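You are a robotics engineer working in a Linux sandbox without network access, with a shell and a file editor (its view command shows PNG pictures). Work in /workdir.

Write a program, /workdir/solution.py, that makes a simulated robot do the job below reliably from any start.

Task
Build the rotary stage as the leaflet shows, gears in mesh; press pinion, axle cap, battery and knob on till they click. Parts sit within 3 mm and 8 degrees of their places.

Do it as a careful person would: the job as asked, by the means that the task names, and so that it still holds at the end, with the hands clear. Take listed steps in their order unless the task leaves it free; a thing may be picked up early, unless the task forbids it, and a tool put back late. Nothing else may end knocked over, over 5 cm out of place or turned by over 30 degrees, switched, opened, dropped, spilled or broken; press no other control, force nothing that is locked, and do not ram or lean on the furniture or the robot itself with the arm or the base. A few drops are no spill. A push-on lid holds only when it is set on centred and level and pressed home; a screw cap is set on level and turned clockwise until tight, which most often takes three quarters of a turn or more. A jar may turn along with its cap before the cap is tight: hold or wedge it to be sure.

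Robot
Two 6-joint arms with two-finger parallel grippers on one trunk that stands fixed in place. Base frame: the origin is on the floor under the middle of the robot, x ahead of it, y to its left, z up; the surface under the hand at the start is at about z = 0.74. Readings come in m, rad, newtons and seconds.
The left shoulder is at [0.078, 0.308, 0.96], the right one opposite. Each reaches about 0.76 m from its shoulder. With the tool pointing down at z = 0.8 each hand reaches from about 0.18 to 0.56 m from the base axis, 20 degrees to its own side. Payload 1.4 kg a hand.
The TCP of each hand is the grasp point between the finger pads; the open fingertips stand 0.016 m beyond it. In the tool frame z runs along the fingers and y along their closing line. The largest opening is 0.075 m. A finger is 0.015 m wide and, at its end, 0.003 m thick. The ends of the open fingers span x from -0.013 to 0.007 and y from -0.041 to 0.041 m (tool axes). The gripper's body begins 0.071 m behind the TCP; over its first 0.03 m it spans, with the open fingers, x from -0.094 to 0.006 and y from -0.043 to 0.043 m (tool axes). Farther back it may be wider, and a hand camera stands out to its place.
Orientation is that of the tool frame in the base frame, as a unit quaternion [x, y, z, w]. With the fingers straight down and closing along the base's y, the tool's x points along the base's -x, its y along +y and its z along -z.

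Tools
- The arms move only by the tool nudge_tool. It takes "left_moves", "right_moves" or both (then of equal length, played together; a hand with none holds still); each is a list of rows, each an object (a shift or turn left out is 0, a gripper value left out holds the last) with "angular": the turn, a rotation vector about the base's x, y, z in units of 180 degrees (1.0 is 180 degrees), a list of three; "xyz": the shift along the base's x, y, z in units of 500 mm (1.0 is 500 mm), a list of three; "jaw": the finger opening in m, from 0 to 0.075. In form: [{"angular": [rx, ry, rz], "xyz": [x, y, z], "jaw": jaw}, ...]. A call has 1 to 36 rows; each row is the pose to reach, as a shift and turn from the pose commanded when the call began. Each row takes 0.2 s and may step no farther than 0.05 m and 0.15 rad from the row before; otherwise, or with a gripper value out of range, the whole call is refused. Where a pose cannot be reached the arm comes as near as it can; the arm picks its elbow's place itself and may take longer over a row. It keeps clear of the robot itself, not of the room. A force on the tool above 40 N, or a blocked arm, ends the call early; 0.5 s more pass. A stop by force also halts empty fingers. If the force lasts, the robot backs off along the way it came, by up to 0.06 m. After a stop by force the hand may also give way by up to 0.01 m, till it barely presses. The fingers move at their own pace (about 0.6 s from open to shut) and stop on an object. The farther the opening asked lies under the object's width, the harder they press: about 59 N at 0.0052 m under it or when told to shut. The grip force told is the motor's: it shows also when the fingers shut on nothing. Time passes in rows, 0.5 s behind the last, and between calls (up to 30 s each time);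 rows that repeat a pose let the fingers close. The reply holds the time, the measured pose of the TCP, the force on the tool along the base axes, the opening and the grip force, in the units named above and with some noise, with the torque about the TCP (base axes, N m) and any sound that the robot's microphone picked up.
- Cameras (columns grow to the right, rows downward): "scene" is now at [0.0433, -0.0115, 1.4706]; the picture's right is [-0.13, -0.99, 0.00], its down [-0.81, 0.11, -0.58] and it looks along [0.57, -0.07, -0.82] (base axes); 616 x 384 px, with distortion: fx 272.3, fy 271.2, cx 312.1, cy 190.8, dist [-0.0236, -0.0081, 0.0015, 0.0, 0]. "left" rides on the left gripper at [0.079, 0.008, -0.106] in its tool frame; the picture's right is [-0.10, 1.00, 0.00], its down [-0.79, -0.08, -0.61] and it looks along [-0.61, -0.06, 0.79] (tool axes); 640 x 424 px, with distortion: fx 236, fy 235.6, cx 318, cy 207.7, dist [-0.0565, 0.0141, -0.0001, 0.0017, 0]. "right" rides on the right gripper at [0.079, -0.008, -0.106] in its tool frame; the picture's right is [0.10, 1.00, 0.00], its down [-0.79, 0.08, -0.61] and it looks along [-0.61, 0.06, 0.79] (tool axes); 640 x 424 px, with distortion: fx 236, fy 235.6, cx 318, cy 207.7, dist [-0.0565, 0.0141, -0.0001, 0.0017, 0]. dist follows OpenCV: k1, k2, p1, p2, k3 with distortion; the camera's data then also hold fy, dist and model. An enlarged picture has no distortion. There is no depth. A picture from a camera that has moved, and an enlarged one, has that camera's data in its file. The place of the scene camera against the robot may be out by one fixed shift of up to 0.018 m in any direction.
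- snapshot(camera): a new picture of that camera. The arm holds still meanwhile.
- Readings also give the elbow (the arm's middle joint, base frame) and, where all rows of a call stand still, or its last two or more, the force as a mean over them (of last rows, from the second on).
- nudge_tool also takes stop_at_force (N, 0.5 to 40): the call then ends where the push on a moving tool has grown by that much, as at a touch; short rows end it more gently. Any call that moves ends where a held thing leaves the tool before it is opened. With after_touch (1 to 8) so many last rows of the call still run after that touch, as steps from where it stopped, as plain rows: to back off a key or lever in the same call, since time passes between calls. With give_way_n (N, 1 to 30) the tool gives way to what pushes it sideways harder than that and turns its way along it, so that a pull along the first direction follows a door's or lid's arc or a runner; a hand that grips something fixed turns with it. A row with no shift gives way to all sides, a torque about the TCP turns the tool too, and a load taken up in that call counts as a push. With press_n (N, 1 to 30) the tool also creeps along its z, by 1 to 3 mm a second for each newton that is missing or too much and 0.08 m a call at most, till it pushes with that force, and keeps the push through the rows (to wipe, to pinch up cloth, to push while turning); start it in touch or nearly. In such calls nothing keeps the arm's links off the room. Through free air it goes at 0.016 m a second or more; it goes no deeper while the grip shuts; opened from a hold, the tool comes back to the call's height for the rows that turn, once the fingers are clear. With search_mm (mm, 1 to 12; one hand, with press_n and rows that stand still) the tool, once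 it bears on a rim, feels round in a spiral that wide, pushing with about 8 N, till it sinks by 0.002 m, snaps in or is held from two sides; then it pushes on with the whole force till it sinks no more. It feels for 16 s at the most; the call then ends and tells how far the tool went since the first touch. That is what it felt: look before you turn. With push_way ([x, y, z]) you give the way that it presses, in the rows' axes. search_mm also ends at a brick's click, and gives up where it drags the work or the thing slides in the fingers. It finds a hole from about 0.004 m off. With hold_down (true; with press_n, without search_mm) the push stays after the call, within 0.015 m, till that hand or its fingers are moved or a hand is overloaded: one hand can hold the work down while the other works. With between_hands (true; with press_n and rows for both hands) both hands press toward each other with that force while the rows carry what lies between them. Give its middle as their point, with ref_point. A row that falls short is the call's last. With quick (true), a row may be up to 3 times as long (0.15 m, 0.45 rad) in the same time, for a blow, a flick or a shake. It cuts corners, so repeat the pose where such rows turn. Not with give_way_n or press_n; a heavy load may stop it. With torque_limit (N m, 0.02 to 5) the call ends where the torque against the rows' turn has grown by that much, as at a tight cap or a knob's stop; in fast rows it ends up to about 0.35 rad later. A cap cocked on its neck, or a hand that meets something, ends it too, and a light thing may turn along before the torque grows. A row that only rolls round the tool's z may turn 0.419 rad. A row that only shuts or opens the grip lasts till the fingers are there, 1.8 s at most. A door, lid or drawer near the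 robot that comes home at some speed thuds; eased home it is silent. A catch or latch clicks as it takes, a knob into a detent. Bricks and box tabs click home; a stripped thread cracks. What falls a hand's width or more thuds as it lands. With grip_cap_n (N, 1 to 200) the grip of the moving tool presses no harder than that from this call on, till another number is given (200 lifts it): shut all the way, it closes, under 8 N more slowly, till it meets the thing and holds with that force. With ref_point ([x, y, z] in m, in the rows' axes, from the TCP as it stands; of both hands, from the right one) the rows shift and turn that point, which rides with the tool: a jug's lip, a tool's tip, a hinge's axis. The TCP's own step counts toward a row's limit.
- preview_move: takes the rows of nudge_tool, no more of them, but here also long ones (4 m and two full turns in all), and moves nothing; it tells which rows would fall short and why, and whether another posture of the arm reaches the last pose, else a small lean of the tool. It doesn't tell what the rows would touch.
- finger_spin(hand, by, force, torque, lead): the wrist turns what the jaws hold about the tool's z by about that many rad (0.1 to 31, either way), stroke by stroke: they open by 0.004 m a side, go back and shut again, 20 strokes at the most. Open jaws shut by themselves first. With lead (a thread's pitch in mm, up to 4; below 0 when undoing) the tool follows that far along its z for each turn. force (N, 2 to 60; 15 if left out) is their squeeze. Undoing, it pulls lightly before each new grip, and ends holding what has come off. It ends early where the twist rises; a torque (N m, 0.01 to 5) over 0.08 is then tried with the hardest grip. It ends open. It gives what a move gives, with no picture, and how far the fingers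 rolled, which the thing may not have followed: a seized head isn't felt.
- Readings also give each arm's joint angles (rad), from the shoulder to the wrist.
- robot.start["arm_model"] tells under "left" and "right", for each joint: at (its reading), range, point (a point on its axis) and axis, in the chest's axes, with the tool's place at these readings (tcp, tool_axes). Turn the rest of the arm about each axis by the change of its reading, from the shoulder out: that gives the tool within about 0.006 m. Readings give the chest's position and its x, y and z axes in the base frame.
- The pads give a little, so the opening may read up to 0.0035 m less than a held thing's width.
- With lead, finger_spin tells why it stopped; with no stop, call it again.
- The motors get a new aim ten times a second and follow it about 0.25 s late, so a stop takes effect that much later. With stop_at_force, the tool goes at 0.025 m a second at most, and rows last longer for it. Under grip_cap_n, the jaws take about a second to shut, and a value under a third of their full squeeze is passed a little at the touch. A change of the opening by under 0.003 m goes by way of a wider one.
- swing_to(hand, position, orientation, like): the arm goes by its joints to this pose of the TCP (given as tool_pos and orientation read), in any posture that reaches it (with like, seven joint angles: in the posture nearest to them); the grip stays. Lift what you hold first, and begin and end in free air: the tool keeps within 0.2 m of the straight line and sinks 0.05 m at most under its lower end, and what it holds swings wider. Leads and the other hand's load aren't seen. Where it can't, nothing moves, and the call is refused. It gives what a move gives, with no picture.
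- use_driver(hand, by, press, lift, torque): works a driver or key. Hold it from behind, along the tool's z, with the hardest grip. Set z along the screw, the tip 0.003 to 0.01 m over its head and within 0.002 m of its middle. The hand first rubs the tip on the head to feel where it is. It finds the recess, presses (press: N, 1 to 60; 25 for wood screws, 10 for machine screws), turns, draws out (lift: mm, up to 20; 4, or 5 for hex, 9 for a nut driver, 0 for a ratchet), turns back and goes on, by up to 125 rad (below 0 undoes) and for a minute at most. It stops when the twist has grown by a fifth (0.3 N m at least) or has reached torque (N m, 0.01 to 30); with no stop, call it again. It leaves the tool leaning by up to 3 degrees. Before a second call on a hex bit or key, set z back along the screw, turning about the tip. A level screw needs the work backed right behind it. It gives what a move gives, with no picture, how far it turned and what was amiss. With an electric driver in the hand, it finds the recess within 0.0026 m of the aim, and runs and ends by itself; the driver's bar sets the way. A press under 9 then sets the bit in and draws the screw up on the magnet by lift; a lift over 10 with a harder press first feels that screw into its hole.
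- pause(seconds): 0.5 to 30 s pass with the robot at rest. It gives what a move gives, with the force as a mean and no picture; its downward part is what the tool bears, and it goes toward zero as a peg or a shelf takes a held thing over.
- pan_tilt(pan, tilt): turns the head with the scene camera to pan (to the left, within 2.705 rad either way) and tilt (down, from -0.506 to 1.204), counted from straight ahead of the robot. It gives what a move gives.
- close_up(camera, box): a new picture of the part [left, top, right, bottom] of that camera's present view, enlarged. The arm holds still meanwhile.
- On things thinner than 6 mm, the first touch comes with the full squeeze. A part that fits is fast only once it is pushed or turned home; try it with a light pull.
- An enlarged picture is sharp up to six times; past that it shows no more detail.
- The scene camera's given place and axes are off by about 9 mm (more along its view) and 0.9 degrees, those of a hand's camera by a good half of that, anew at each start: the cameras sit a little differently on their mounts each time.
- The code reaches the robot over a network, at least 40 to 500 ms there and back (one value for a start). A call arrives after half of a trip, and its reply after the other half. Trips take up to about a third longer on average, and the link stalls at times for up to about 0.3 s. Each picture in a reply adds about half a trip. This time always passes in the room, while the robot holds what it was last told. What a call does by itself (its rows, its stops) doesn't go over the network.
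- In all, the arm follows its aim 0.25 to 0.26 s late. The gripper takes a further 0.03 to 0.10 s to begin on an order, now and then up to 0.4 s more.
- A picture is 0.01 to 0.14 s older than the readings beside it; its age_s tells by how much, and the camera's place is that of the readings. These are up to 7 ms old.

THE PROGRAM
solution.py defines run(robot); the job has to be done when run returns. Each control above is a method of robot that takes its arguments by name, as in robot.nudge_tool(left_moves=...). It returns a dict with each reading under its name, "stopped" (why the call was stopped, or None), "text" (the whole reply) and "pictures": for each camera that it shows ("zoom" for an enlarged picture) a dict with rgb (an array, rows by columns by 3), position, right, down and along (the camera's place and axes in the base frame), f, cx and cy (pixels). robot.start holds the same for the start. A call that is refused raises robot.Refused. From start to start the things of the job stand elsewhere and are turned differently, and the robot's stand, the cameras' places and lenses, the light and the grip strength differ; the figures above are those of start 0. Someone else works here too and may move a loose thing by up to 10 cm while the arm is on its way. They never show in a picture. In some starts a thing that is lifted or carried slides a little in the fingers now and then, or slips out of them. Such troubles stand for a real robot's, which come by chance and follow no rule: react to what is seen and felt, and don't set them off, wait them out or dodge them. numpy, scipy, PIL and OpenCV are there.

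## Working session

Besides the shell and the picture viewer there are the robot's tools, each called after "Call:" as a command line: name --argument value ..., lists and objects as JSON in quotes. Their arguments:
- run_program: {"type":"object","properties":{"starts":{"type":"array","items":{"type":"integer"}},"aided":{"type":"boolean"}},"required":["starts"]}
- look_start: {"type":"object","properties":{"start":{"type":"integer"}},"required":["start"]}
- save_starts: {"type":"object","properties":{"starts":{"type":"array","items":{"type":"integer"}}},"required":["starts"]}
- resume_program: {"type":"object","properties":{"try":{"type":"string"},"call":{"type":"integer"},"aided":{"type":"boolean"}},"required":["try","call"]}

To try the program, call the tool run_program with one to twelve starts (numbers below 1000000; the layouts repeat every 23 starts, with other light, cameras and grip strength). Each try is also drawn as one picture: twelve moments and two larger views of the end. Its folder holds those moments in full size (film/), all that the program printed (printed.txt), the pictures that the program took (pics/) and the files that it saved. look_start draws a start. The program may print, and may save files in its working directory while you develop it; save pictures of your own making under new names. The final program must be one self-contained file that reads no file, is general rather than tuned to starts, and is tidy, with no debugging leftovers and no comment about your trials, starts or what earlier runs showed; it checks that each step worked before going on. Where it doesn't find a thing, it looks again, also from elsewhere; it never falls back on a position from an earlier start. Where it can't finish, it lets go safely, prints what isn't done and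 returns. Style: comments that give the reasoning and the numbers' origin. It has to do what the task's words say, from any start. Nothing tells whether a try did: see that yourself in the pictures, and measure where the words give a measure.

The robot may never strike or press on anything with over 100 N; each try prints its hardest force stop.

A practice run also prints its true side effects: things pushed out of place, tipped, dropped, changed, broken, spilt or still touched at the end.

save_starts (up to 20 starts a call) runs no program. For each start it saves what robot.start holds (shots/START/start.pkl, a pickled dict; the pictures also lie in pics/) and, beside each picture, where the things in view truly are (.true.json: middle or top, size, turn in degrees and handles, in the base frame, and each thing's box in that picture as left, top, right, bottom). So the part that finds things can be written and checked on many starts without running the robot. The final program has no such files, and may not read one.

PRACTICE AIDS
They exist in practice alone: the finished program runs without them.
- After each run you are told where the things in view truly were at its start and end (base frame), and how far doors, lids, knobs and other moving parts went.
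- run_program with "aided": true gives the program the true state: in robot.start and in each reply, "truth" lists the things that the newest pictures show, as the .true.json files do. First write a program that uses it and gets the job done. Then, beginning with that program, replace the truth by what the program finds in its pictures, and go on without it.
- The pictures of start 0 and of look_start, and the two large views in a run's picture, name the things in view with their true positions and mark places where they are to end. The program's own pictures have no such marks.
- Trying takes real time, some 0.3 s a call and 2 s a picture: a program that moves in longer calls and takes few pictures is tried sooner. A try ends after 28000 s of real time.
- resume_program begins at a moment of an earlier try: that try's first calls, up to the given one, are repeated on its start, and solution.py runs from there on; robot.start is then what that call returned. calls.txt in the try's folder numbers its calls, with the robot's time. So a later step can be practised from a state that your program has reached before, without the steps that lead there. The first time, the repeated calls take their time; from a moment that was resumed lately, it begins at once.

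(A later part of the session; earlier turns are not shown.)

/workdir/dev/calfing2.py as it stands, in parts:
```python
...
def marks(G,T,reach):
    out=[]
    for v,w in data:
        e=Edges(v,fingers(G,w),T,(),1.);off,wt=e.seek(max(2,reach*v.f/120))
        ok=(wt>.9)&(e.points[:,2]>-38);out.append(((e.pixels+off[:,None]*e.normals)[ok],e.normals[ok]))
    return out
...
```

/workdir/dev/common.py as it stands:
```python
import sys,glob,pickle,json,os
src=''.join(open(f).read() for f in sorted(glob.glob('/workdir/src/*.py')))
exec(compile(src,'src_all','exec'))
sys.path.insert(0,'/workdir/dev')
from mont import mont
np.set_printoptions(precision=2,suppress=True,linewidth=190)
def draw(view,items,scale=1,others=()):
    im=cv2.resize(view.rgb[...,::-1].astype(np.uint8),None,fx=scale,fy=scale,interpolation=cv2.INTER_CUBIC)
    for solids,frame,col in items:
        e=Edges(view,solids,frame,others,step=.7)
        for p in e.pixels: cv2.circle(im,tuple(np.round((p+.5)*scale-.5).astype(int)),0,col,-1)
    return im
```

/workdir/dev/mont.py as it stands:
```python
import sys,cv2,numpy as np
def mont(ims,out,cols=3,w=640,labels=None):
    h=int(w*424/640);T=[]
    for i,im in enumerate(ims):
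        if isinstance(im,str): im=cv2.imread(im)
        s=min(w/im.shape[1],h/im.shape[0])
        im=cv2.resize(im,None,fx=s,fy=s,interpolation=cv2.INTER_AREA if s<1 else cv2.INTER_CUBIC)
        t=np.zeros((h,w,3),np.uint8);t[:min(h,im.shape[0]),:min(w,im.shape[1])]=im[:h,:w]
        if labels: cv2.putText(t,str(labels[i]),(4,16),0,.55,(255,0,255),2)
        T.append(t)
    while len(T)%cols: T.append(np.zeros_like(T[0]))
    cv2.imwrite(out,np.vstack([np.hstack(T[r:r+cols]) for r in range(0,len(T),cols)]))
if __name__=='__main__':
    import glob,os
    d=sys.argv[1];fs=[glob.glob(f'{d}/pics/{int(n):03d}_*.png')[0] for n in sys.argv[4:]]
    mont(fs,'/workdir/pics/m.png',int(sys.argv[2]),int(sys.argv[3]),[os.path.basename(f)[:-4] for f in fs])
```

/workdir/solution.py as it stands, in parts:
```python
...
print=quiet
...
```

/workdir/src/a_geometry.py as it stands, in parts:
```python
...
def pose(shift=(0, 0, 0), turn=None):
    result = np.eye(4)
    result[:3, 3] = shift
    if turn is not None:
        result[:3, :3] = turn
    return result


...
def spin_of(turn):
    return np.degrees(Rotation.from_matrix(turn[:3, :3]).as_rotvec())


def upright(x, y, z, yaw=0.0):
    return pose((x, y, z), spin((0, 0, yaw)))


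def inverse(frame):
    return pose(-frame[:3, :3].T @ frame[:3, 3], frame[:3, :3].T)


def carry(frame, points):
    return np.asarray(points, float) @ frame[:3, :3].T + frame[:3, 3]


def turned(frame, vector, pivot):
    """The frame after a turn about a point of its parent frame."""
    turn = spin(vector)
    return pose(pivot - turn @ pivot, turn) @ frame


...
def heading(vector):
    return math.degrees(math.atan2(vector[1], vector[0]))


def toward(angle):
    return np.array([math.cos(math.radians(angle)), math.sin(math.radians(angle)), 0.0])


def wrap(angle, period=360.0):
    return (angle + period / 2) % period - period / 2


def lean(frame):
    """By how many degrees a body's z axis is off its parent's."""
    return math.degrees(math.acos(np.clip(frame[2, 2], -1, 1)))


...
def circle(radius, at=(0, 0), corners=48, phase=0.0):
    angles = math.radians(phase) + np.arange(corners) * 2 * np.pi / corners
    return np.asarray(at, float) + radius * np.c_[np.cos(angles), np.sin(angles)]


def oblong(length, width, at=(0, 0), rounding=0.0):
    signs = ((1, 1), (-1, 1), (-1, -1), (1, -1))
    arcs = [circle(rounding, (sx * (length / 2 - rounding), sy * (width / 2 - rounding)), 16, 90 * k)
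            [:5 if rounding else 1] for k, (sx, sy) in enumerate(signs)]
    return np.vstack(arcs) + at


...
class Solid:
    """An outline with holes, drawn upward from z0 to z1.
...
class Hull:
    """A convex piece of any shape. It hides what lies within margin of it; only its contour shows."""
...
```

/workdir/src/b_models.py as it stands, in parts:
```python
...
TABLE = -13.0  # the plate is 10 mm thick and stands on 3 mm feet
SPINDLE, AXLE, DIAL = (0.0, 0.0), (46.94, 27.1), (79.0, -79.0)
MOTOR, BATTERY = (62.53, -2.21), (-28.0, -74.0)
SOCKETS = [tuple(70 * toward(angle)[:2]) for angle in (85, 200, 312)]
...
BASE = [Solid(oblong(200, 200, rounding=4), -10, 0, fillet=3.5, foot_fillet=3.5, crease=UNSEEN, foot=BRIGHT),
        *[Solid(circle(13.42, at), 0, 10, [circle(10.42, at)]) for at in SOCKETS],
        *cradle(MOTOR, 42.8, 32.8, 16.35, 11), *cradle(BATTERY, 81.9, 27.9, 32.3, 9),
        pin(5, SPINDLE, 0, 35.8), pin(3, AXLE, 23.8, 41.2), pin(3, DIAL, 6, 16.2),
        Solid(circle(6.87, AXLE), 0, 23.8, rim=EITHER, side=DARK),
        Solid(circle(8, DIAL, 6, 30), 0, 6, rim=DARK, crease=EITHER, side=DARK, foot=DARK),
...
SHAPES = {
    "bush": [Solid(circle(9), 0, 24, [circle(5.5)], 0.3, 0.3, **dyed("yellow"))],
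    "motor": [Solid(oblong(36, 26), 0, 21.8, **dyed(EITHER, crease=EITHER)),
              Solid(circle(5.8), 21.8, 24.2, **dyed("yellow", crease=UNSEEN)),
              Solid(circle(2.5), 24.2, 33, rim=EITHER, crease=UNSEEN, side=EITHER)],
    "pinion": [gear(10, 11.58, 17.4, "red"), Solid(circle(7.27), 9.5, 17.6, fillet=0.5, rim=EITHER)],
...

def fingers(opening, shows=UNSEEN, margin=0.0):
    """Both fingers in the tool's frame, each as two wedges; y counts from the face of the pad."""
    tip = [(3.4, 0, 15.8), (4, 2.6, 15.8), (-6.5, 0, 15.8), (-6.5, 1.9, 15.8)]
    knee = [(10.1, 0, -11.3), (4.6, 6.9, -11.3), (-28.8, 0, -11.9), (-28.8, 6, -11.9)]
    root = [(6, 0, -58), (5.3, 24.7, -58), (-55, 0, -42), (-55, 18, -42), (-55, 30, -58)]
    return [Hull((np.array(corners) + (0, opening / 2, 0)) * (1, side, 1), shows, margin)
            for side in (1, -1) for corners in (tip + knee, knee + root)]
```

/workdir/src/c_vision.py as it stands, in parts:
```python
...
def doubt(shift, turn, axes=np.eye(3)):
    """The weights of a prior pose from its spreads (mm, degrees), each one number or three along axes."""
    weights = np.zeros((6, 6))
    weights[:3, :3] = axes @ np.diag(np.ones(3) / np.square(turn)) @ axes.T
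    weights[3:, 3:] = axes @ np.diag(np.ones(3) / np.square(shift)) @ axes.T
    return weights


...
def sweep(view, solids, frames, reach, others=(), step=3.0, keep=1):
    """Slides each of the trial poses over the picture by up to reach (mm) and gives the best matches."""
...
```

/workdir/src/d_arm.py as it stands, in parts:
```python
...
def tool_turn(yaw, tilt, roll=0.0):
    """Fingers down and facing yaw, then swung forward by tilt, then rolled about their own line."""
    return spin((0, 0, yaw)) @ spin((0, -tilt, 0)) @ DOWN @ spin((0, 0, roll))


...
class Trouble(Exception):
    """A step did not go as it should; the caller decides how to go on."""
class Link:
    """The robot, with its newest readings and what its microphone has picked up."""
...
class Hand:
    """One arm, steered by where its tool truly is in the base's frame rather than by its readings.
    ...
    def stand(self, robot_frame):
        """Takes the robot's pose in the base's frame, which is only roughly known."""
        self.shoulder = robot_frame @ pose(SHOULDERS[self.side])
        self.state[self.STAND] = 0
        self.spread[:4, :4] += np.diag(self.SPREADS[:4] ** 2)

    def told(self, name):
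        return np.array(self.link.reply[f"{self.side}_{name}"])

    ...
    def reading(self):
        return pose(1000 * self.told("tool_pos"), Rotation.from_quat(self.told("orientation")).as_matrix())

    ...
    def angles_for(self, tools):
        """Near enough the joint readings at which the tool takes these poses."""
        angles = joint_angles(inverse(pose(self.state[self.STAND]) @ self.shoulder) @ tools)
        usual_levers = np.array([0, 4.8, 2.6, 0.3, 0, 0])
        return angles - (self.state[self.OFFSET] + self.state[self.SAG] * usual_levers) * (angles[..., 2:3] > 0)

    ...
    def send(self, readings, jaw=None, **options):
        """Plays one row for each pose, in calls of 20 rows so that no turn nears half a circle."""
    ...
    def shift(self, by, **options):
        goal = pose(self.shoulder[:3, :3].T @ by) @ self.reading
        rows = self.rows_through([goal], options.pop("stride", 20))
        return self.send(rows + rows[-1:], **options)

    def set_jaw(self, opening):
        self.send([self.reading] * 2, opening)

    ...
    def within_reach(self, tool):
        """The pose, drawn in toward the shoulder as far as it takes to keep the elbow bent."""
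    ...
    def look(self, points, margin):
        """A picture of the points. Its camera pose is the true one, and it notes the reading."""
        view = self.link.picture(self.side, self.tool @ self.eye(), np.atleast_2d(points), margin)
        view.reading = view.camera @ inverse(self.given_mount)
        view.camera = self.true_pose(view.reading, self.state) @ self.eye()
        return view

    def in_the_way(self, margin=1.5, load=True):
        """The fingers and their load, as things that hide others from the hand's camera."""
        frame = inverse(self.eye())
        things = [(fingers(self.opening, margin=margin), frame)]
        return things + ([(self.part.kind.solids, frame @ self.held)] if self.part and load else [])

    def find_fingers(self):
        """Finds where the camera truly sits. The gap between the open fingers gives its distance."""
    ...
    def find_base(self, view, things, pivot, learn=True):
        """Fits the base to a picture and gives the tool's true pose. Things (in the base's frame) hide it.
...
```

View /workdir/pics/m.png

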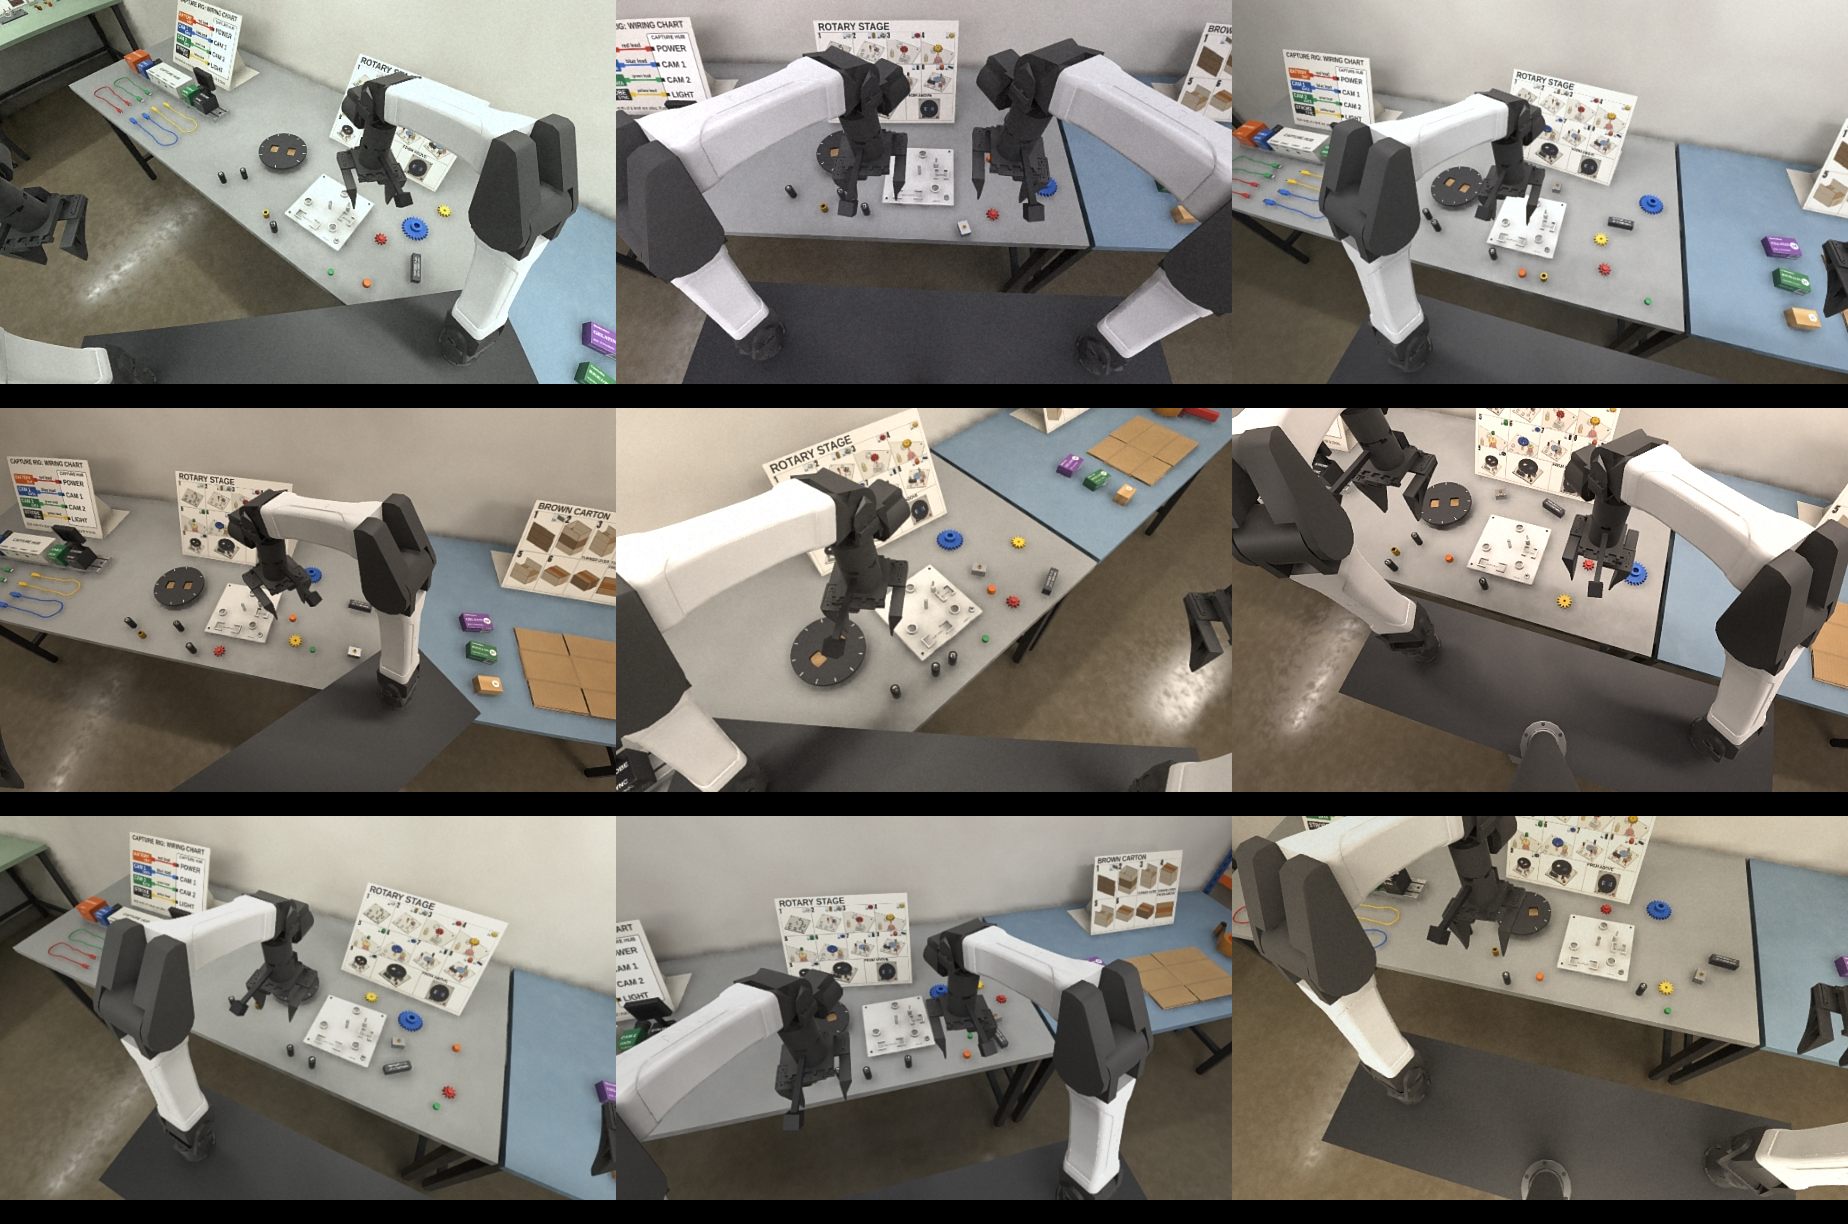

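```bash
cd /workdir && python3 - <<'EOF'
s=open('src/b_models.py').read()
i=s.index('def fingers(')
s=s[:i]+'''class Kind:
    """What there is to know about one kind of part.

    period: the turn after which it looks the same (0 if it is round).
    grips: (the way the hand faces in the part's frame, the width between the pads).
    lows: the heights over its foot at which the fingertips may stand.
    entry: how far above its seat it first meets its counterpart.
    """

    def __init__(self, name, period, grips, lows, entry, clicks=False):
        self.name, self.period, self.grips, self.lows, self.entry, self.clicks = name, period, grips, lows, entry, clicks
        self.solids = SHAPES[name]
        self.height = max(solid.z1 for solid in self.solids)
        self.radius = max(solid.radius for solid in self.solids)
        self.middle = UP * self.height / 2


def all_round(width, step=10):
    return [(angle, width) for angle in range(0, 360, step)]


KINDS = {kind.name: kind for kind in (
    Kind("bush", 0, all_round(18), (9, 13), 35.8),
    Kind("motor", 180, [(0, 26), (90, 36), (180, 26), (270, 36)], (13,), 11),
    Kind("pinion", 36, all_round(14.5, 9), (10,), 9, clicks=True),
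    Kind("idler", 30, all_round(40.8, 30), (1,), 17.4),
    Kind("cap", 0, all_round(16), (3,), 7.2, clicks=True),
    Kind("gear", 15, all_round(32, 15), (11,), 11.8),
    Kind("post", 0, all_round(20), (18, 24, 29), 10),
    Kind("battery", 180, [(0, 21), (180, 21)], (12,), 9, clicks=True),
    Kind("knob", 0, all_round(21), (4,), 10.2, clicks=True),
    Kind("platter", 180, [(90, 34.2), (270, 34.2)], (0.5,), 8.4))}

# The leaflet's steps in their order, each part with its seat. The gears' turns are the leaflet's, in
# which they mesh.
STEPS = [("bush", upright(*SPINDLE, 0)), ("motor", upright(*MOTOR, 0)), ("pinion", upright(*MOTOR, 24, 7.2)),
         ("idler", upright(*AXLE, 23.8, 15)), ("cap", upright(*AXLE, 34)), ("gear", upright(*SPINDLE, 24)),
         *[("post", upright(*at, 0)) for at in SOCKETS],
         ("battery", upright(*BATTERY, 0)), ("knob", upright(*DIAL, 6)), ("platter", upright(*SPINDLE, 48))]
REST = [Solid(circle(45), -20, 0)]  # the wooden block under the platter, in the platter's frame


class Part:
    def __init__(self, kind, frame):
        self.kind, self.frame, self.seated = kind, frame, False

    @property
    def middle(self):
        return carry(self.frame, self.kind.middle)


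# A finger's cross-sections at its tip, knee and root; y counts from the face of the pad.
FINGER = np.array([[(3.4, 0, 15.8), (4, 2.6, 15.8), (-6.5, 1.9, 15.8), (-6.5, 0, 15.8)],
                   [(10.1, 0, -11.3), (4.6, 6.9, -11.3), (-28.8, 6, -11.9), (-28.8, 0, -11.9)],
                   [(6, 0, -58), (5.3, 24.7, -58), (-60, 28, -50), (-60, 0, -46)]])


def fingers(opening, shows=UNSEEN, margin=0.0):
    """Both fingers in the tool's frame, each as two wedges."""
    return [Hull((np.vstack(FINGER[k:k + 2]) + (0, opening / 2, 0)) * (1, side, 1), shows, margin)
            for side in (1, -1) for k in (0, 1)]
'''
open('src/b_models.py','w').write(s)
EOF
cat > src/e_plan.py <<'EOF'


# ---------------------------------------------------------------- choosing hand and grip

TILTS = (-20, -10, 0, 10, 20, 27, 33, 38, 42, 46, 50, 54)
IMPOSSIBLE = 1e3
PICK_ROOM, RELEASE_ROOM = 14, 6  # how much wider than the part the fingers stand (mm)


def gripper_points(opening):
    """Points on the outside of fingers, body and camera in the tool's frame, some 5 mm apart below."""
    rings = np.vstack([np.linspace(FINGER[0], FINGER[1], 7), np.linspace(FINGER[1], FINGER[2], 7)[1:]])
    skin = np.vstack([np.linspace(rings[:, k], rings[:, k + 1], count, endpoint=False).reshape(-1, 3)
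                      for k, count in enumerate((2, 5, 2))] + [rings[:, 3]]) + (0, opening / 2, 0)
    body = [(x, y, z) for y in np.linspace(-50, 50, 9) for x, z in
            [(8, -104), (8, -83), *[(x, -62) for x in np.linspace(-94, 8, 8)]]]
    camera = [(79 + x, y, z - 106) for y in (-20, -7, 7, 20) for x, z in circle(17, corners=10)]
    stalk = np.linspace((8, 0, -102), (62, 0, -102), 6)
    return np.vstack([skin, skin * (1, -1, 1), body, camera, stalk])


class Relief:
    """The heights of everything around a place, on a 1 mm grid, and of the same grown by margins."""

    MARGINS, HALF = (1, 2, 4, 6, 9), 220

    def __init__(self, things, around):
        self.corner = np.round(around[:2]) - self.HALF
        heights = np.full((2 * self.HALF, 2 * self.HALF), TABLE, np.float32)
        blocks = []
        for solids, frame in things:
            for solid in solids:
                corners = carry(frame, [(*xy, z) for z in (solid.z0, solid.z1) for xy in solid.start[:solid.count]])
                outline = corners[:solid.count] if lean(frame) < 3 else corners[ConvexHull(corners[:, :2], qhull_options="QJ").vertices]
                blocks.append((corners[:, 2].max(), np.round(outline[:, :2] - self.corner).astype(np.int32)))
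        for top, outline in sorted(blocks, key=lambda block: block[0]):
            cv2.fillPoly(heights, [outline], float(top))
        # The leaflet's easel: it leans back from a line 250 mm behind the middle of the base.
        x, y = np.meshgrid(*(self.corner[:, None] + np.arange(2 * self.HALF)))
        heights = np.maximum(heights, np.where(np.abs(x) < 250, 1.5 * (y - 250), TABLE)).astype(np.float32)
        self.grown = [cv2.dilate(heights, cv2.getStructuringElement(cv2.MORPH_ELLIPSE, (2 * margin + 1,) * 2))
                      for margin in self.MARGINS]

    def clearance(self, tools, opening):
        """The least gap (mm) at each tool pose. Fingertips may come right down on what is below them."""
        local = gripper_points(opening)
        points = (local @ tools[:, :3, :3].transpose(0, 2, 1) + tools[:, None, :3, 3]).astype(np.float32)
        cells = np.clip(np.round(points[..., :2] - self.corner).astype(int), 0, 2 * self.HALF - 1)
        cells, ease = cells[..., 1] * 2 * self.HALF + cells[..., 0], np.where(local[:, 2] > -5, 30, 1)
        gaps = [np.minimum(margin, (points[..., 2] - grown.ravel()[cells] + 0.5) * ease)
                for margin, grown in zip(self.MARGINS, self.grown)]
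        return np.max(gaps, 0).min(1)


def grip_pose(facing, tilt, low):
    """The tool's pose in a part's frame with the lowest corner of the fingertips at height low.

    The part's axis runs through the middle of upright pads, and ever nearer to that corner the more
    they lean, so that the pads bear on it as far down as they can.
    """
    turn = tool_turn(facing, tilt)
    corner = turn @ FINGER[0, 0 if tilt >= 0 else 3]
    return pose(UP * low - corner - toward(facing) * math.copysign(5 - abs(tilt) / 12, tilt), turn)


def effort(hand, tools, openings, relief):
    """How awkward each tool pose is, from the arm's posture and the room around the hand."""
    cost = np.zeros(len(tools))
    for rise, least_bend in ((0, 13), (35, 8)):
        angles = hand.angles_for(pose(UP * rise) @ tools)
        slack = np.delete(np.minimum(angles - LOWEST, HIGHEST - angles), 2, 1).min(1)
        # The TCP keeps 200 mm ahead of the shoulders, clear of the deck that the arms stand on.
        ahead = carry(inverse(hand.shoulder), tools[:, :3, 3])[:, 0]
        cost += np.where((angles[:, 2] < least_bend) | (angles[:, 2] > 150) | (slack < 3) | (ahead < 120), IMPOSSIBLE,
                         (np.maximum(0, 42 - angles[:, 2]) / 16) ** 2 / 2 + (np.maximum(0, 14 - slack) / 8) ** 2 / 2)
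    for opening in np.unique(openings):
        chosen = (cost < IMPOSSIBLE) & (openings == opening)
        if chosen.any():
            gap = relief.clearance(tools[chosen], opening)
            cost[chosen] += np.where(gap < 1, IMPOSSIBLE, ((9 - gap) / 4) ** 2)
    return cost


class Move:
    """One hand taking a part from where it is to a goal, with the tool's pose in the part's frame."""

    def __init__(self, cost, hand, grip, width, goal):
        self.cost, self.hand, self.grip, self.width, self.goal = cost, hand, grip, width, goal


class Planner:
    """Weighs every grip on a part of one kind, for both hands, among the things given."""

    def __init__(self, hands, kind, things):
        self.hands, self.kind, self.things = hands, kind, things
        choices = list(itertools.product(TILTS, kind.lows, kind.grips))
        self.shape = (len(TILTS) * len(kind.lows), len(kind.grips))
        self.grips = np.array([grip_pose(facing, tilt, low) for tilt, low, (facing, _) in choices])
        self.widths = np.array([width for _, _, (_, width) in choices], float)
        self.facings = np.array([facing for facing, _ in kind.grips])
        # Nearly upright fingers bear best on a part and give the camera its best view.
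        self.liking = np.array([((tilt - 8) / 35) ** 2 + 0.1 * kind.lows.index(low) for tilt, low, _ in choices])
        turns = self.facings[:, None] - self.facings
        self.alike = (np.abs(wrap(turns, kind.period)) < 1e-6) if kind.period else np.ones(turns.shape, bool)

    def costs(self, frame, room, more=()):
        relief = Relief([*self.things, *more], frame[:3, 3])
        return [(effort(hand, frame @ self.grips, self.widths + room, relief) + self.liking / 2).reshape(self.shape)
                for hand in self.hands]

    def best(self, picking, placing, goal):
        """The cheapest pair of a grip and a twin of it that the part's symmetry allows at the goal."""
        total = np.array(picking)[..., None] + np.array(placing)[..., None, :] + np.where(self.alike, 0, IMPOSSIBLE)
        side, posture, first, second = np.unravel_index(total.argmin(), total.shape)
        index = np.ravel_multi_index((posture, first), self.shape)
        turn = upright(0, 0, 0, self.facings[second] - self.facings[first])
        return Move(total.min(), self.hands[side], self.grips[index], self.widths[index], goal @ turn)

    def free_spots(self):
        """Places on the table in a ring about the base, where the kit is laid out, with room all round."""
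        relief, room = Relief(self.things, np.zeros(3)), self.kind.radius + 14
        for x, y in itertools.product(range(-180, 181, 30), range(-165, 166, 30)):
            cells = np.round(np.vstack([circle(room * share, (x, y), 16) for share in (0.3, 0.65, 1)]) - relief.corner)
            cells = np.clip(cells, 0, 2 * relief.HALF - 1).astype(int)
            if relief.grown[-1][cells[:, 1], cells[:, 0]].max() <= TABLE:
                yield x, y

    def first_move(self, frame, goal, beneath=()):
        """The move to the goal, or where that is awkward, to a spot from which a new grip is easier."""
        picking, placing = self.costs(frame, PICK_ROOM, beneath), self.costs(goal, RELEASE_ROOM)
        move = self.best(picking, placing, goal)
        least = np.min(picking) + np.min(placing) + DETOUR
        if move.cost <= least or beneath or least >= IMPOSSIBLE:
            return move
        # Spots within easy reach of both arms come first.
        shoulders = np.array([hand.shoulder[:2, 3] for hand in self.hands])
        spots = sorted(self.free_spots(), key=lambda spot: np.linalg.norm(shoulders - spot, axis=1).max())
        yaws = range(0, 180, 30) if self.kind.period == 180 else [heading(frame[:3, 0])]
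        for tried, spot in enumerate(spots[:8] + spots[8::5]):
            for yaw in yaws:
                halt = upright(*spot, TABLE, yaw)
                passing = self.costs(halt, PICK_ROOM)
                first = self.best(picking, passing, halt)
                first.cost += self.best(passing, placing, goal).cost + DETOUR
                move = min(move, first, key=lambda move: move.cost)
            if move.cost < least + 0.5 + 0.2 * tried:
                break
        return move


DETOUR = 2.0  # the cost of setting a part down and gripping it anew
EOF
cat > dev/plan_test.py <<'EOF'
from common import *
import time
NAMES={'roller post':'post','brass bush':'bush','gear motor':'motor','yellow idler gear':'idler','blue drive gear':'gear','stage platter':'platter','red pinion':'pinion','axle cap':'cap','stage battery':'battery','speed knob':'knob'}
class R: pass
def world(s):
    r=R();r.start=pickle.load(open(f'../shots/{s}/start.pkl','rb'));T=json.load(open(f'../shots/{s}/pics/000_scene.true.json'))['things']
    b=[t for t in T if t['name']=='stage base'][0];W=inverse(upright(b['centre'][0]*1e3,b['centre'][1]*1e3,753,b['yaw']))
    link=Link(r);hands=[Hand(link,s) for s in SHOULDERS]
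    for h in hands: h.stand(W)
    parts=[Part(KINDS[NAMES[t['name']]],W@upright(t['centre'][0]*1e3,t['centre'][1]*1e3,760 if 'platter' in t['name'] else 740,t['yaw'])) for t in T if t['name'] in NAMES]
    return hands,parts,W
if __name__=='__main__':
  for s in map(int,sys.argv[1:]):
    hands,parts,W=world(s);out=[];t0=time.time()
    for name,seat in STEPS:
        c=[p for p in parts if p.kind.name==name and not p.seated]
        if not c: out.append(name+' ?');continue
        p=c[0];things=[(BASE,np.eye(4))]+[(q.kind.solids,q.frame) for q in parts if q is not p]
        txt=name
        for k in range(2):
            m=Planner(hands,p.kind,things).first_move(p.frame,seat,[(REST,p.frame)] if name=='platter' else ())
            txt+=f' {m.hand.side[0]}{180-lean(m.grip):.0f}:{min(m.cost,99):.1f}';p.frame=m.goal
            if m.goal[2,3]>TABLE: break
        p.seated=True;out.append(txt)
    print(s,f'{time.time()-t0:.0f}s',' | '.join(out))
EOF
cd dev && python3 plan_test.py $(seq 0 22)
```

```text
0 1s bush r27:0.9 | motor r33:1.1 | pinion r10:0.0 | idler r10:0.0 | cap r10:0.6 | gear r10:0.0 | post l46:1.4 | post l27:0.3 | post r10:0.0 | battery r10:0.0 | knob r10:0.0 | platter r10:99.0
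1 1s bush l33:1.1 | motor l20:0.1 | pinion r20:0.1 | idler r27:0.3 | cap r46:2.2 | gear r27:0.3 | post l20:0.1 | post l10:0.0 | post l33:0.5 | battery l20:0.1 | knob l10:0.0 | platter l10:0.0
2 1s bush l0:0.6 | motor r20:0.1 | pinion r10:0.0 | idler r27:0.6 | cap r0:0.6 | gear r20:0.1 | post l27:0.3 | post l10:0.0 | post l0:0.1 | battery l10:99.0 | knob r10:0.0 | platter l20:0.1
3 1s bush l0:0.6 | motor l27:0.3 | pinion r10:0.0 | idler r10:0.1 | cap r0:0.6 | gear r27:0.3 | post l27:0.3 | post l10:0.0 | post l33:0.5 | battery l10:99.0 | knob r10:0.0 | platter l20:0.1
4 1s bush l20:0.7 | motor r20:0.1 | pinion r10:0.0 | idler r33:0.6 | cap r10:0.6 | gear r10:0.0 | post l33:0.6 | post l10:0.0 | post l20:0.1 | battery r10:0.0 | knob r27:0.3 | platter l27:0.3
5 1s bush l20:0.7 | motor r20:0.1 | pinion r20:0.1 | idler r33:1.1 | cap r27:1.0 | gear r27:0.4 | post l33:0.5 | post l10:0.0 | post l0:0.1 | battery l10:99.0 | knob r20:0.1 | platter l20:0.1
6 1s bush l10:0.6 | motor r20:0.1 | pinion r10:0.0 | idler r20:0.1 | cap r38:1.5 | gear r27:0.3 | post l20:0.2 | post l10:0.0 | post l10:0.0 | battery r10:0.1 | knob r10:0.0 | platter l10:0.0
7 1s bush r20:0.7 | motor r20:0.1 | pinion r33:0.5 | idler r10:0.0 | cap r10:0.6 | gear r10:0.0 | post r33:0.5 | post l42:1.0 | post l20:0.1 | battery r10:0.0 | knob r10:0.0 | platter l27:0.3
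8 1s bush l10:0.6 | motor l27:2.9 l20:0.1 | pinion l10:0.0 | idler l20:0.1 | cap l20:0.7 | gear r42:1.1 | post l10:0.0 | post l10:0.0 | post l10:0.0 | battery r42:1.0 | knob l10:0.0 | platter l10:0.1
9 1s bush l20:0.7 | motor r20:0.1 | pinion r10:0.0 | idler r10:0.0 | cap r20:0.7 | gear r27:0.4 | post r20:0.1 | post l10:0.0 | post r20:0.1 | battery r10:0.0 | knob r10:0.0 | platter l27:0.3
10 1s bush l42:1.5 | motor r10:0.7 | pinion r10:0.0 | idler r10:0.0 | cap r10:0.6 | gear r20:0.1 | post r27:0.3 | post l38:0.7 | post l42:0.9 | battery r20:0.1 | knob r10:0.0 | platter r20:99.0
11 1s bush l20:0.7 | motor r20:0.1 | pinion r20:0.1 | idler r27:0.3 | cap r27:0.9 | gear r38:0.7 | post l33:0.5 | post l10:0.0 | post l0:0.1 | battery r33:0.5 | knob r10:0.0 | platter l20:0.1
12 1s bush l10:0.6 | motor r33:0.5 | pinion r27:0.3 | idler r46:3.7 | cap l20:0.7 | gear l10:99.0 | post l20:0.1 | post l10:0.0 | post r10:0.0 | battery r20:0.1 | knob r0:0.1 | platter l10:0.0
13 1s bush l10:0.6 | motor l10:0.0 | pinion r50:1.7 | idler l20:0.1 | cap l10:0.6 | gear r20:0.2 | post l10:0.0 | post l10:0.0 | post l10:0.0 | battery l42:1.0 | knob r20:0.2 | platter l10:0.0
14 1s bush l27:0.9 | motor r20:0.1 | pinion r20:0.1 | idler r42:2.1 | cap r27:0.9 | gear r27:0.3 | post l20:0.1 | post l10:0.0 | post l10:0.0 | battery r20:0.2 | knob l10:0.0 | platter l10:0.0
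15 1s bush l10:0.6 | motor l20:0.1 | pinion l10:0.0 | idler l10:0.0 | cap l42:1.7 | gear l27:0.3 | post l10:0.0 | post l10:0.0 | post l10:0.0 | battery l10:99.0 | knob l10:0.0 | platter l10:0.0
16 1s bush l10:0.6 | motor l33:0.5 | pinion r33:0.5 | idler l38:3.6 | cap l27:0.9 | gear r42:1.0 | post l27:0.3 | post l10:0.0 | post l10:0.0 | battery l20:0.1 | knob r20:0.1 | platter l20:0.3
17 1s bush l27:0.9 | motor r20:0.1 | pinion r10:0.0 | idler r38:1.5 | cap r20:0.7 | gear r20:0.2 | post l27:0.3 | post l33:0.5 | post l0:0.1 | battery r10:0.0 | knob r10:0.0 | platter l20:0.1
18 1s bush r46:1.8 | motor r33:0.5 | pinion r33:0.5 | idler r46:3.5 | cap r38:1.3 | gear r50:1.4 | post r50:2.2 | post l33:0.7 | post r20:0.1 | battery r38:0.8 | knob r0:0.1 | platter l54:2.0
19 1s bush r10:0.6 | motor r20:0.1 | pinion r10:0.0 | idler r10:0.0 | cap r10:0.6 | gear r20:0.1 | post r27:0.3 | post l38:0.9 | post r10:0.0 | battery r10:1.0 | knob r38:0.7 | platter l27:0.3
20 1s bush l33:1.1 | motor l20:0.1 | pinion r20:0.1 | idler l20:0.1 | cap l0:0.6 | gear r27:0.3 | post l20:0.1 | post l10:0.0 | post l10:0.0 | battery r20:0.2 | knob r10:0.0 | platter l10:0.0
21 1s bush l33:1.1 | motor r27:0.3 | pinion r27:99.0 | idler r33:0.6 | cap r33:1.1 | gear r54:3.9 | post l46:1.5 | post l20:0.1 | post r20:0.1 | battery l20:99.0 | knob r27:0.3 | platter l38:0.7
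22 1s bush l10:0.6 | motor l38:0.7 | pinion r27:0.3 | idler r20:0.1 | cap r20:0.7 | gear r46:1.2 | post l20:0.2 | post l10:0.0 | post l10:0.0 | battery r10:0.1 | knob r10:0.0 | platter l10:0.0
```

```bash
cd /workdir && cat > src/g_task.py <<'EOF'


# ---------------------------------------------------------------- the job

HIGHEST_THING = 58.0  # the platter's top on the finished stage


def raised(frame, by):
    return pose(UP * by) @ frame


class Job:
    def __init__(self, robot):
        self.link = Link(robot)
        self.hands = [Hand(self.link, side) for side in SHOULDERS]
        self.parts, self.taught, self.parked = [], set(), set()

    def things(self, but=None):
        return [(part.kind.solids, part.frame) for part in self.parts if part is not but]

    def cruise(self, hand, goal):
        """A height of the TCP at which camera and load pass 20 mm over everything, at either end."""
        lowest = 0.0
        for tool in (hand.tool, goal):
            points = gripper_points(40)
            if hand.part:
                points = np.vstack([points, carry(hand.held, [(*xy, -9) for xy in circle(hand.part.kind.radius, corners=8)])])
            lowest = min(lowest, (points @ tool[2, :3]).min())
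        return HIGHEST_THING + 20 - lowest

    def travel(self, hand, goal, jaw=None):
        for other in self.hands:
            if other is not hand:
                self.park(other)
        self.parked.discard(hand)
        hand.travel(goal, self.cruise(hand, goal), jaw)

    def park(self, hand):
        """Swings a hand out to its own side, high up, out of the other's way and the head's view."""
        if hand not in self.parked:
            outward = 55 if hand.side == "left" else -55
            goal = hand.shoulder @ pose(290 * toward(outward) + 40 * UP, tool_turn(outward, 10))
            hand.travel(goal, self.cruise(hand, goal))
            self.parked.add(hand)

    def teach(self, hand):
        """Shows a hand the base from three postures, from which it learns how its joints are off."""
        bearing = heading(-hand.shoulder[:3, 3])
        for roll, tilt, height in ((0, 15, 170), (45, 30, 130), (-45, 0, 130)):
            goal = hand.within_reach(pose(UP * height + 30 * toward(bearing), tool_turn(bearing + roll, tilt)))
            while hand.angles_for(goal)[2] < 35:
                goal = pose(-10 * toward(bearing)) @ goal
            self.travel(hand, goal, jaw=75)
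            if not roll:
                hand.find_fingers()
            view = hand.look([(*xy, 0) for xy in oblong(200, 200)], 25)
            hand.find_base(view, self.things(), np.zeros(3))
            note(hand.side, "taught", hand.state[:18], "mount", hand.mount[:3, 3] - hand.given_mount[:3, 3])  #DBG
        self.taught.add(hand)

    # Picking

    def locate(self, hand, part, doubt_mm):
        """Finds a part anew with the hand's camera, within doubt_mm of where it was thought to be."""
        kind = part.kind
        view = hand.look(part.middle, max(kind.radius, kind.height / 2) + doubt_mm + 4)
        back = inverse(view.camera)
        others = hand.in_the_way() + [(solids, back @ frame) for solids, frame in [(BASE, np.eye(4)), *self.things(part)]
                                      if np.linalg.norm(frame[:2, 3] - part.frame[:2, 3]) < 200]
        prior = back @ part.frame
        yaws = [0] if not kind.period or doubt_mm < 8 else np.arange(-0.5, 0.5, 1 / 6) * min(kind.period, 36)
        weights = doubt((30, 30, 2.5), (0.4, 0.4, 30 if kind.period else 0.1), back[:3, :3])
        starts = sweep(view, kind.solids, [prior @ upright(0, 0, 0, yaw) for yaw in yaws], doubt_mm, others, 1.5, keep=2)
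        fits = [Fit([view], kind.solids, prior, weights, prior[:3, 3], (3, 2, 1.2, 0.7), others, begin, 1.0) for _, begin in starts]
        fit = max(fits, key=lambda fit: fit.share, default=None)
        if fit is None or fit.share < 0.55:
            raise Trouble(f"the {hand.side} camera doesn't show the {kind.name} where it was")
        found = view.camera @ fit.frame
        note("  locate", kind.name, f"{fit.share:.2f}", "moved", found[:3, 3] - part.frame[:3, 3], "yaw", round(heading(found[:3, 0]), 1))  #DBG
        part.frame = upright(*found[:3, 3], heading(found[:3, 0]))

    def plan(self, part, seat):
        beneath = [(REST, part.frame)] if part.kind.name == "platter" else []
        planner = Planner(self.hands, part.kind, [(BASE, np.eye(4)), *self.things(part)])
        move = planner.first_move(part.frame, seat, beneath)
        if move.cost >= IMPOSSIBLE:
            raise Trouble(f"no hand can grip the {part.kind.name}")
        return move

    def pick(self, part, seat):
        """Picks a part up and gives the move that it was gripped for."""
        kind, move, seen_by = part.kind, self.plan(part, seat), None
        while move.hand is not seen_by:
            hand = seen_by = move.hand
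            if hand not in self.taught:
                self.teach(hand)
            over = hand.within_reach(raised(part.frame @ move.grip, kind.height - min(kind.lows) + 30))
            self.travel(hand, over, move.width + PICK_ROOM + 10)
            self.locate(hand, part, 25)
            move = self.plan(part, seat)
        note(kind.name, hand.side, f"tilt {180 - lean(move.grip):.0f} cost {move.cost:.1f} goal", move.goal[:3, 3], "angles", hand.angles_for(part.frame @ move.grip))  #DBG
        clear = kind.height - carry(move.grip, TIP)[2] + 6
        over = raised(part.frame @ move.grip, clear)
        if np.linalg.norm(spin_of(inverse(hand.tool) @ over)) > 25:
            self.travel(hand, over, move.width + PICK_ROOM)
        else:
            hand.move(raised(over, 12), over, jaw=move.width + PICK_ROOM)
        for attempt in range(4):
            self.locate(hand, part, 7)
            goal = part.frame @ move.grip
            miss = goal[:3, 3] - hand.tool[:3, 3]
            note("  miss", miss, "push", hand.push)  #DBG
            if attempt and np.linalg.norm(miss[:2]) < 1.8 and abs(miss[2]) < 1.2:
                break
            hand.move(pose(miss * (1, 1, 0)) @ hand.tool, goal, stride=8)
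        hand.set_jaw(move.width - 8)
        hand.part, hand.held = part, inverse(hand.tool) @ part.frame
        # The pads have pushed the part to their middle and turned it square to them.
        hand.held[1, 3] = 0
        note("  gripped", hand.opening, hand.told("finger_force"))  #DBG
        hand.move(hand.within_reach(raised(hand.tool, 25)), stride=10)
        self.check_grip(hand, move)
        return move

    def check_grip(self, hand, move):
        if not move.width - 5 < hand.opening < move.width + 3:
            raise Trouble(f"the {hand.part.kind.name} is not in the fingers as it should be")

    def see_load(self, hand):
        """Measures how the part sits in the fingers, where it may have slid or turned."""
        kind, eye = hand.part.kind, inverse(hand.eye())
        view = hand.look(carry(hand.tool @ hand.held, kind.middle), max(kind.radius, kind.height / 2) + 7)
        prior, others = eye @ hand.held, hand.in_the_way(1.0, load=False)
        weights = doubt((2, 1, 2), (0.7, 2, 0.7), eye[:3, :3])
        if kind.period:
            weights[:3, :3] = doubt(1, (1, 2, 2), eye[:3, :3])[:3, :3]
        fit = Fit([view], kind.solids, prior, weights, eye[:3, 3] + eye[:3, :3] @ (0, 0, 8), (3, 2, 1.2, 0.7, 0.5), others, step=0.7)
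        if fit.share < 0.55:
            raise Trouble(f"the {hand.side} camera doesn't show the {kind.name} in the fingers")
        held = hand.eye() @ fit.frame
        note("  load", f"{fit.share:.2f}", "slid", held[:3, 3] - hand.held[:3, 3], "turn", spin_of(held[:3, :3] @ hand.held[:3, :3].T), "sd", np.sqrt(np.diag(fit.spread)))  #DBG
        hand.held = held

    # Fitting

    def sight(self, hand, seat, learn=True):
        """The held part's pose in the base's frame, from a picture of the base around the seat."""
        view = hand.look([seat[:3, 3], seat[:3, 3] * (1, 1, 0)], 75)
        return hand.find_base(view, self.things(hand.part), seat[:3, 3], learn) @ hand.held

    def fit(self, move):
        hand, part, seat = move.hand, move.hand.part, move.goal
        kind = part.kind

        def aim(height):
            return raised(seat, height) @ inverse(hand.held)

        def show(tag, now):  #DBG
            note(f"  {tag}", now[:3, 3] - seat[:3, 3], "turn", spin_of(now[:3, :3] @ seat[:3, :3].T), "F", hand.told("ft_force"), "w", round(hand.opening, 1), self.link.reply["stopped"] or "")  #DBG
            truth_note(self, part, now)  #DBG

        self.travel(hand, aim(kind.entry + 22))
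        self.check_grip(hand, move)
        self.see_load(hand)
        for gap in (9, 3.5):
            show("hover", self.sight(hand, seat))
            hand.move(aim(kind.entry + gap), stride=8)
        show("hover", self.sight(hand, seat))
        hand.move(aim(kind.entry - 3), stride=3)
        now = self.sight(hand, seat, False)
        show("enter", now)
        if now[2, 3] - seat[2, 3] > kind.entry - 1.5:
            hand.send([hand.reading] * 3, press_n=10, search_mm=4, push_way=[0, 0, -1])
            note(extra(self.link.reply))  #DBG
            now = self.sight(hand, seat, False)
            show("search", now)
        hand.shift(-UP * (now[2, 3] - seat[2, 3] + 3), stride=4)
        note(extra(self.link.reply))  #DBG
        now = self.sight(hand, seat, False)
        show("down", now)
        if kind.clicks:
            clicks = self.link.clicks
            for _ in range(8):
                hand.shift(-UP * 4, stride=2)
                note("  press", hand.told("ft_force"), hand.reading[2, 3], extra(self.link.reply))  #DBG
                if self.link.clicks > clicks or hand.push > 30 or self.link.reply["stopped"]:
                    break
            self.see_load(hand)
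            now = self.sight(hand, seat, False)
            show("pressed", now)
        for _ in range(4):
            if hand.push < 4:
                break
            hand.shift(UP * hand.push * 0.6)
        hand.set_jaw(move.width + RELEASE_ROOM)
        hand.part = None
        part.frame, part.seated = seat, True
        hand.move(hand.within_reach(raised(hand.tool, kind.height + 15)), stride=10)
        hand.look(seat[:3, 3], 75)  #DBG
        truth_note(self, part, seat)  #DBG

    def set_down(self, move):
        hand, part = move.hand, move.hand.part
        self.travel(hand, raised(move.goal, 15) @ inverse(hand.held))
        self.check_grip(hand, move)
        self.see_load(hand)
        hand.move(raised(move.goal, 3) @ inverse(hand.held), stride=8)
        for _ in range(6):
            hand.shift(-2.5 * UP)
            if hand.push > 4:
                break
        hand.set_jaw(move.width + PICK_ROOM)
        hand.part, part.frame = None, move.goal
        hand.move(hand.within_reach(raised(hand.tool, part.kind.height + 15)), stride=10)

    def step(self, name, seat):
        part = next(part for part in self.parts if part.kind.name == name and not part.seated)
        while not part.seated:
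            move = self.pick(part, seat)
            if move.goal[2, 3] > TABLE:
                self.fit(move)
            else:
                self.set_down(move)
EOF
cat > dev/tail0.py <<'EOF'


# ---- development only
import pickle, traceback
np.set_printoptions(precision=1, suppress=True, linewidth=200)
NAMES={'roller post':'post','brass bush':'bush','gear motor':'motor','yellow idler gear':'idler','blue drive gear':'gear','stage platter':'platter','red pinion':'pinion','axle cap':'cap','stage battery':'battery','speed knob':'knob'}
DEV=dict(n=0,log=[],truth={},notes=open('notes.txt','w'),W=None,reply=None)
def note(*a):
    if a!=('',): print(f"[{DEV['n']}]",*a,file=DEV['notes'],flush=True)
def extra(r):
    keys=('t:','left','right','chest','head pan')
    return ' / '.join(l for l in r['text'].split('\n') if l and not l.startswith(keys) and not l.startswith('truth'))[:400]
def truth_note(job,part,now):
    c=[t for t in DEV.get('seen',[]) if NAMES.get(t['name'])==part.kind.name]
    if c and DEV['W'] is not None:
        t=min(c,key=lambda t:np.linalg.norm(carry(DEV['W'],1e3*np.array(t['centre']))-now[:3,3]))
        p=carry(DEV['W'],1e3*np.array(t['centre']));p[2]=1e3*t['foot_top_z'][0]-753
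        note('      truth-est',p-now[:3,3],'top',round(1e3*t['foot_top_z'][1]-753),'tilt',t['tilt'],'yaw',round(wrap(t['yaw']+heading(DEV['W'][:3,0])),1))
class Spy:
    def __init__(s,robot): s.robot=robot;s.start=robot.start;s.Refused=robot.Refused;DEV['log'].append(('start',{},s.slim(robot.start)))
    def slim(s,r): return {k:({c:{a:b for a,b in p.items() if a!='rgb'} for c,p in v.items()} if k=='pictures' else v) for k,v in r.items()}
    def __getattr__(s,name):
        def call(**k):
            r=getattr(s.robot,name)(**k);DEV['n']+=1;DEV['log'].append((name,k,s.slim(r)))
            if r.get('pictures') and 'truth' in r: DEV['seen']=r['truth']
            return r
        return call
_fit=Fit.__init__
def _keep(self,views,solids,prior,weights,pivot,reaches,others=(),begin=None,step=1.5):
    _fit(self,views,solids,prior,weights,pivot,reaches,others,begin,step)
    if hasattr(self,'marks'):
        DEV.setdefault('fits',[]).append(dict(n=DEV['n'],frame=self.frame,prior=prior,share=self.share,found=self.found,pts=carry(self.frame,self.marks[:,:3]).astype(np.float32),good=self.good,kind=next((k for k,v in SHAPES.items() if v is solids),'base' if solids is BASE else 'other')))
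Fit.__init__=_keep
def dump(): pickle.dump(dict(log=DEV['log'],fits=DEV.get('fits',[])),open('log.pkl','wb'))
EOF
cat > dev/tail1.py <<'EOF'
def run(robot):
    T={t['name']:t for t in robot.start['truth']};b=T['stage base']
    W=DEV['W']=inverse(upright(b['centre'][0]*1e3,b['centre'][1]*1e3,753,b['yaw']))
    robot=Spy(robot);job=Job(robot)
    for h in job.hands: h.stand(upright(6,-8,3,1)@W)
    try:
        for h in job.hands: job.park(h)
        job.link.robot.snapshot(camera='scene')
        job.parts=[Part(KINDS[NAMES[t['name']]],upright(4,3,0)@W@upright(t['centre'][0]*1e3,t['centre'][1]*1e3,760 if 'platter' in t['name'] else 740,t['yaw'])) for t in DEV['seen'] if t['name'] in NAMES]
        for name,seat in STEPS[:NSTEPS]:
            job.step(name,seat)
        for h in job.hands: job.park(h)
    except Exception:
        note(traceback.format_exc());print(traceback.format_exc()[-600:])
    dump()
NSTEPS=12
EOF
cat > dev/build.sh <<'EOF'
#!/bin/bash
# usage: build.sh tailfile...   (dev build)
cd /workdir; cat src/*.py dev/tail0.py "$@" > solution.py; python3 -m py_compile solution.py && wc -l solution.py
EOF
chmod +x dev/build.sh; dev/build.sh dev/tail1.py
```

```text
1221 solution.py
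```

Call:
run_program --starts '[4]' --aided true

```text
start 4: the program ran to its end; ended at 453 s after 283 calls; force stops 0; side effects: none; picture: runs/007_start4/film.png
truly, at the start (base frame, m): roller post middle [0.471, 0.331, 0.764], turned -149.0 degrees; roller post middle [0.303, 0.234, 0.764], turned 120.0 degrees; roller post middle [0.358, 0.324, 0.764], turned -82.0 degrees; brass bush middle [0.429, 0.39, 0.752], turned 118.0 degrees; gear motor middle [0.309, -0.149, 0.756], turned 125.0 degrees; yellow idler gear middle [0.664, -0.264, 0.745], turned 156.0 degrees; blue drive gear middle [0.533, -0.286, 0.752], turned 112.0 degrees; stage platter middle [0.465, 0.177, 0.759], turned -77.0 degrees; red pinion middle [0.361, -0.316, 0.749], turned 176.0 degrees; axle cap middle [0.316, -0.033, 0.746], turned -15.0 degrees; stage battery middle [0.38, -0.373, 0.752], turned -163.0 degrees; speed knob middle [0.608, -0.164, 0.748], turned 45.0 degrees; platter rest middle [0.465, 0.177, 0.75], turned -87.0 degrees; stage base middle [0.468, -0.055, 0.767], turned -90.0 degrees; beech test block middle [0.363, -0.795, 0.757], turned -85.0 degrees
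truly, at the end (base frame, m): roller post middle [0.538, -0.061, 0.776], turned -101.0 degrees; roller post middle [0.445, 0.011, 0.776], turned 151.0 degrees; roller post middle [0.416, -0.102, 0.776], turned -49.0 degrees; brass bush middle [0.468, -0.055, 0.764], turned 162.0 degrees; gear motor middle [0.466, -0.117, 0.768], turned 90.0 degrees; yellow idler gear middle [0.495, -0.102, 0.781], turned -178.0 degrees; blue drive gear middle [0.468, -0.055, 0.788], turned 147.0 degrees; stage platter middle [0.465, 0.177, 0.759], turned -77.0 degrees; red pinion middle [0.466, -0.117, 0.785], turned -126.0 degrees; axle cap middle [0.495, -0.102, 0.792], turned -79.0 degrees; stage battery middle [0.353, -0.453, 0.752], turned -162.0 degrees; speed knob middle [0.608, -0.164, 0.748], turned 45.0 degrees; stage base middle [0.468, -0.055, 0.767], turned -90.0 degrees
Traceback (most recent call last):
  File "solution.py", line 1216, in run
    job.step(name,seat)
    ~~~~~~~~^^^^^^^^^^^
  File "solution.py", line 1167, in step
    move = self.pick(part, seat)
  File "solution.py", line 1047, in pick
    self.locate(hand, part, 25)
    ~~~~~~~~~~~^^^^^^^^^^^^^^^^
  File "solution.py", line 1025, in locate
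    raise Trouble(f"the {hand.side} camera doesn't show the {kind.name} where it was")
<run_path>.Trouble: the right camera doesn't show the battery where it was
```

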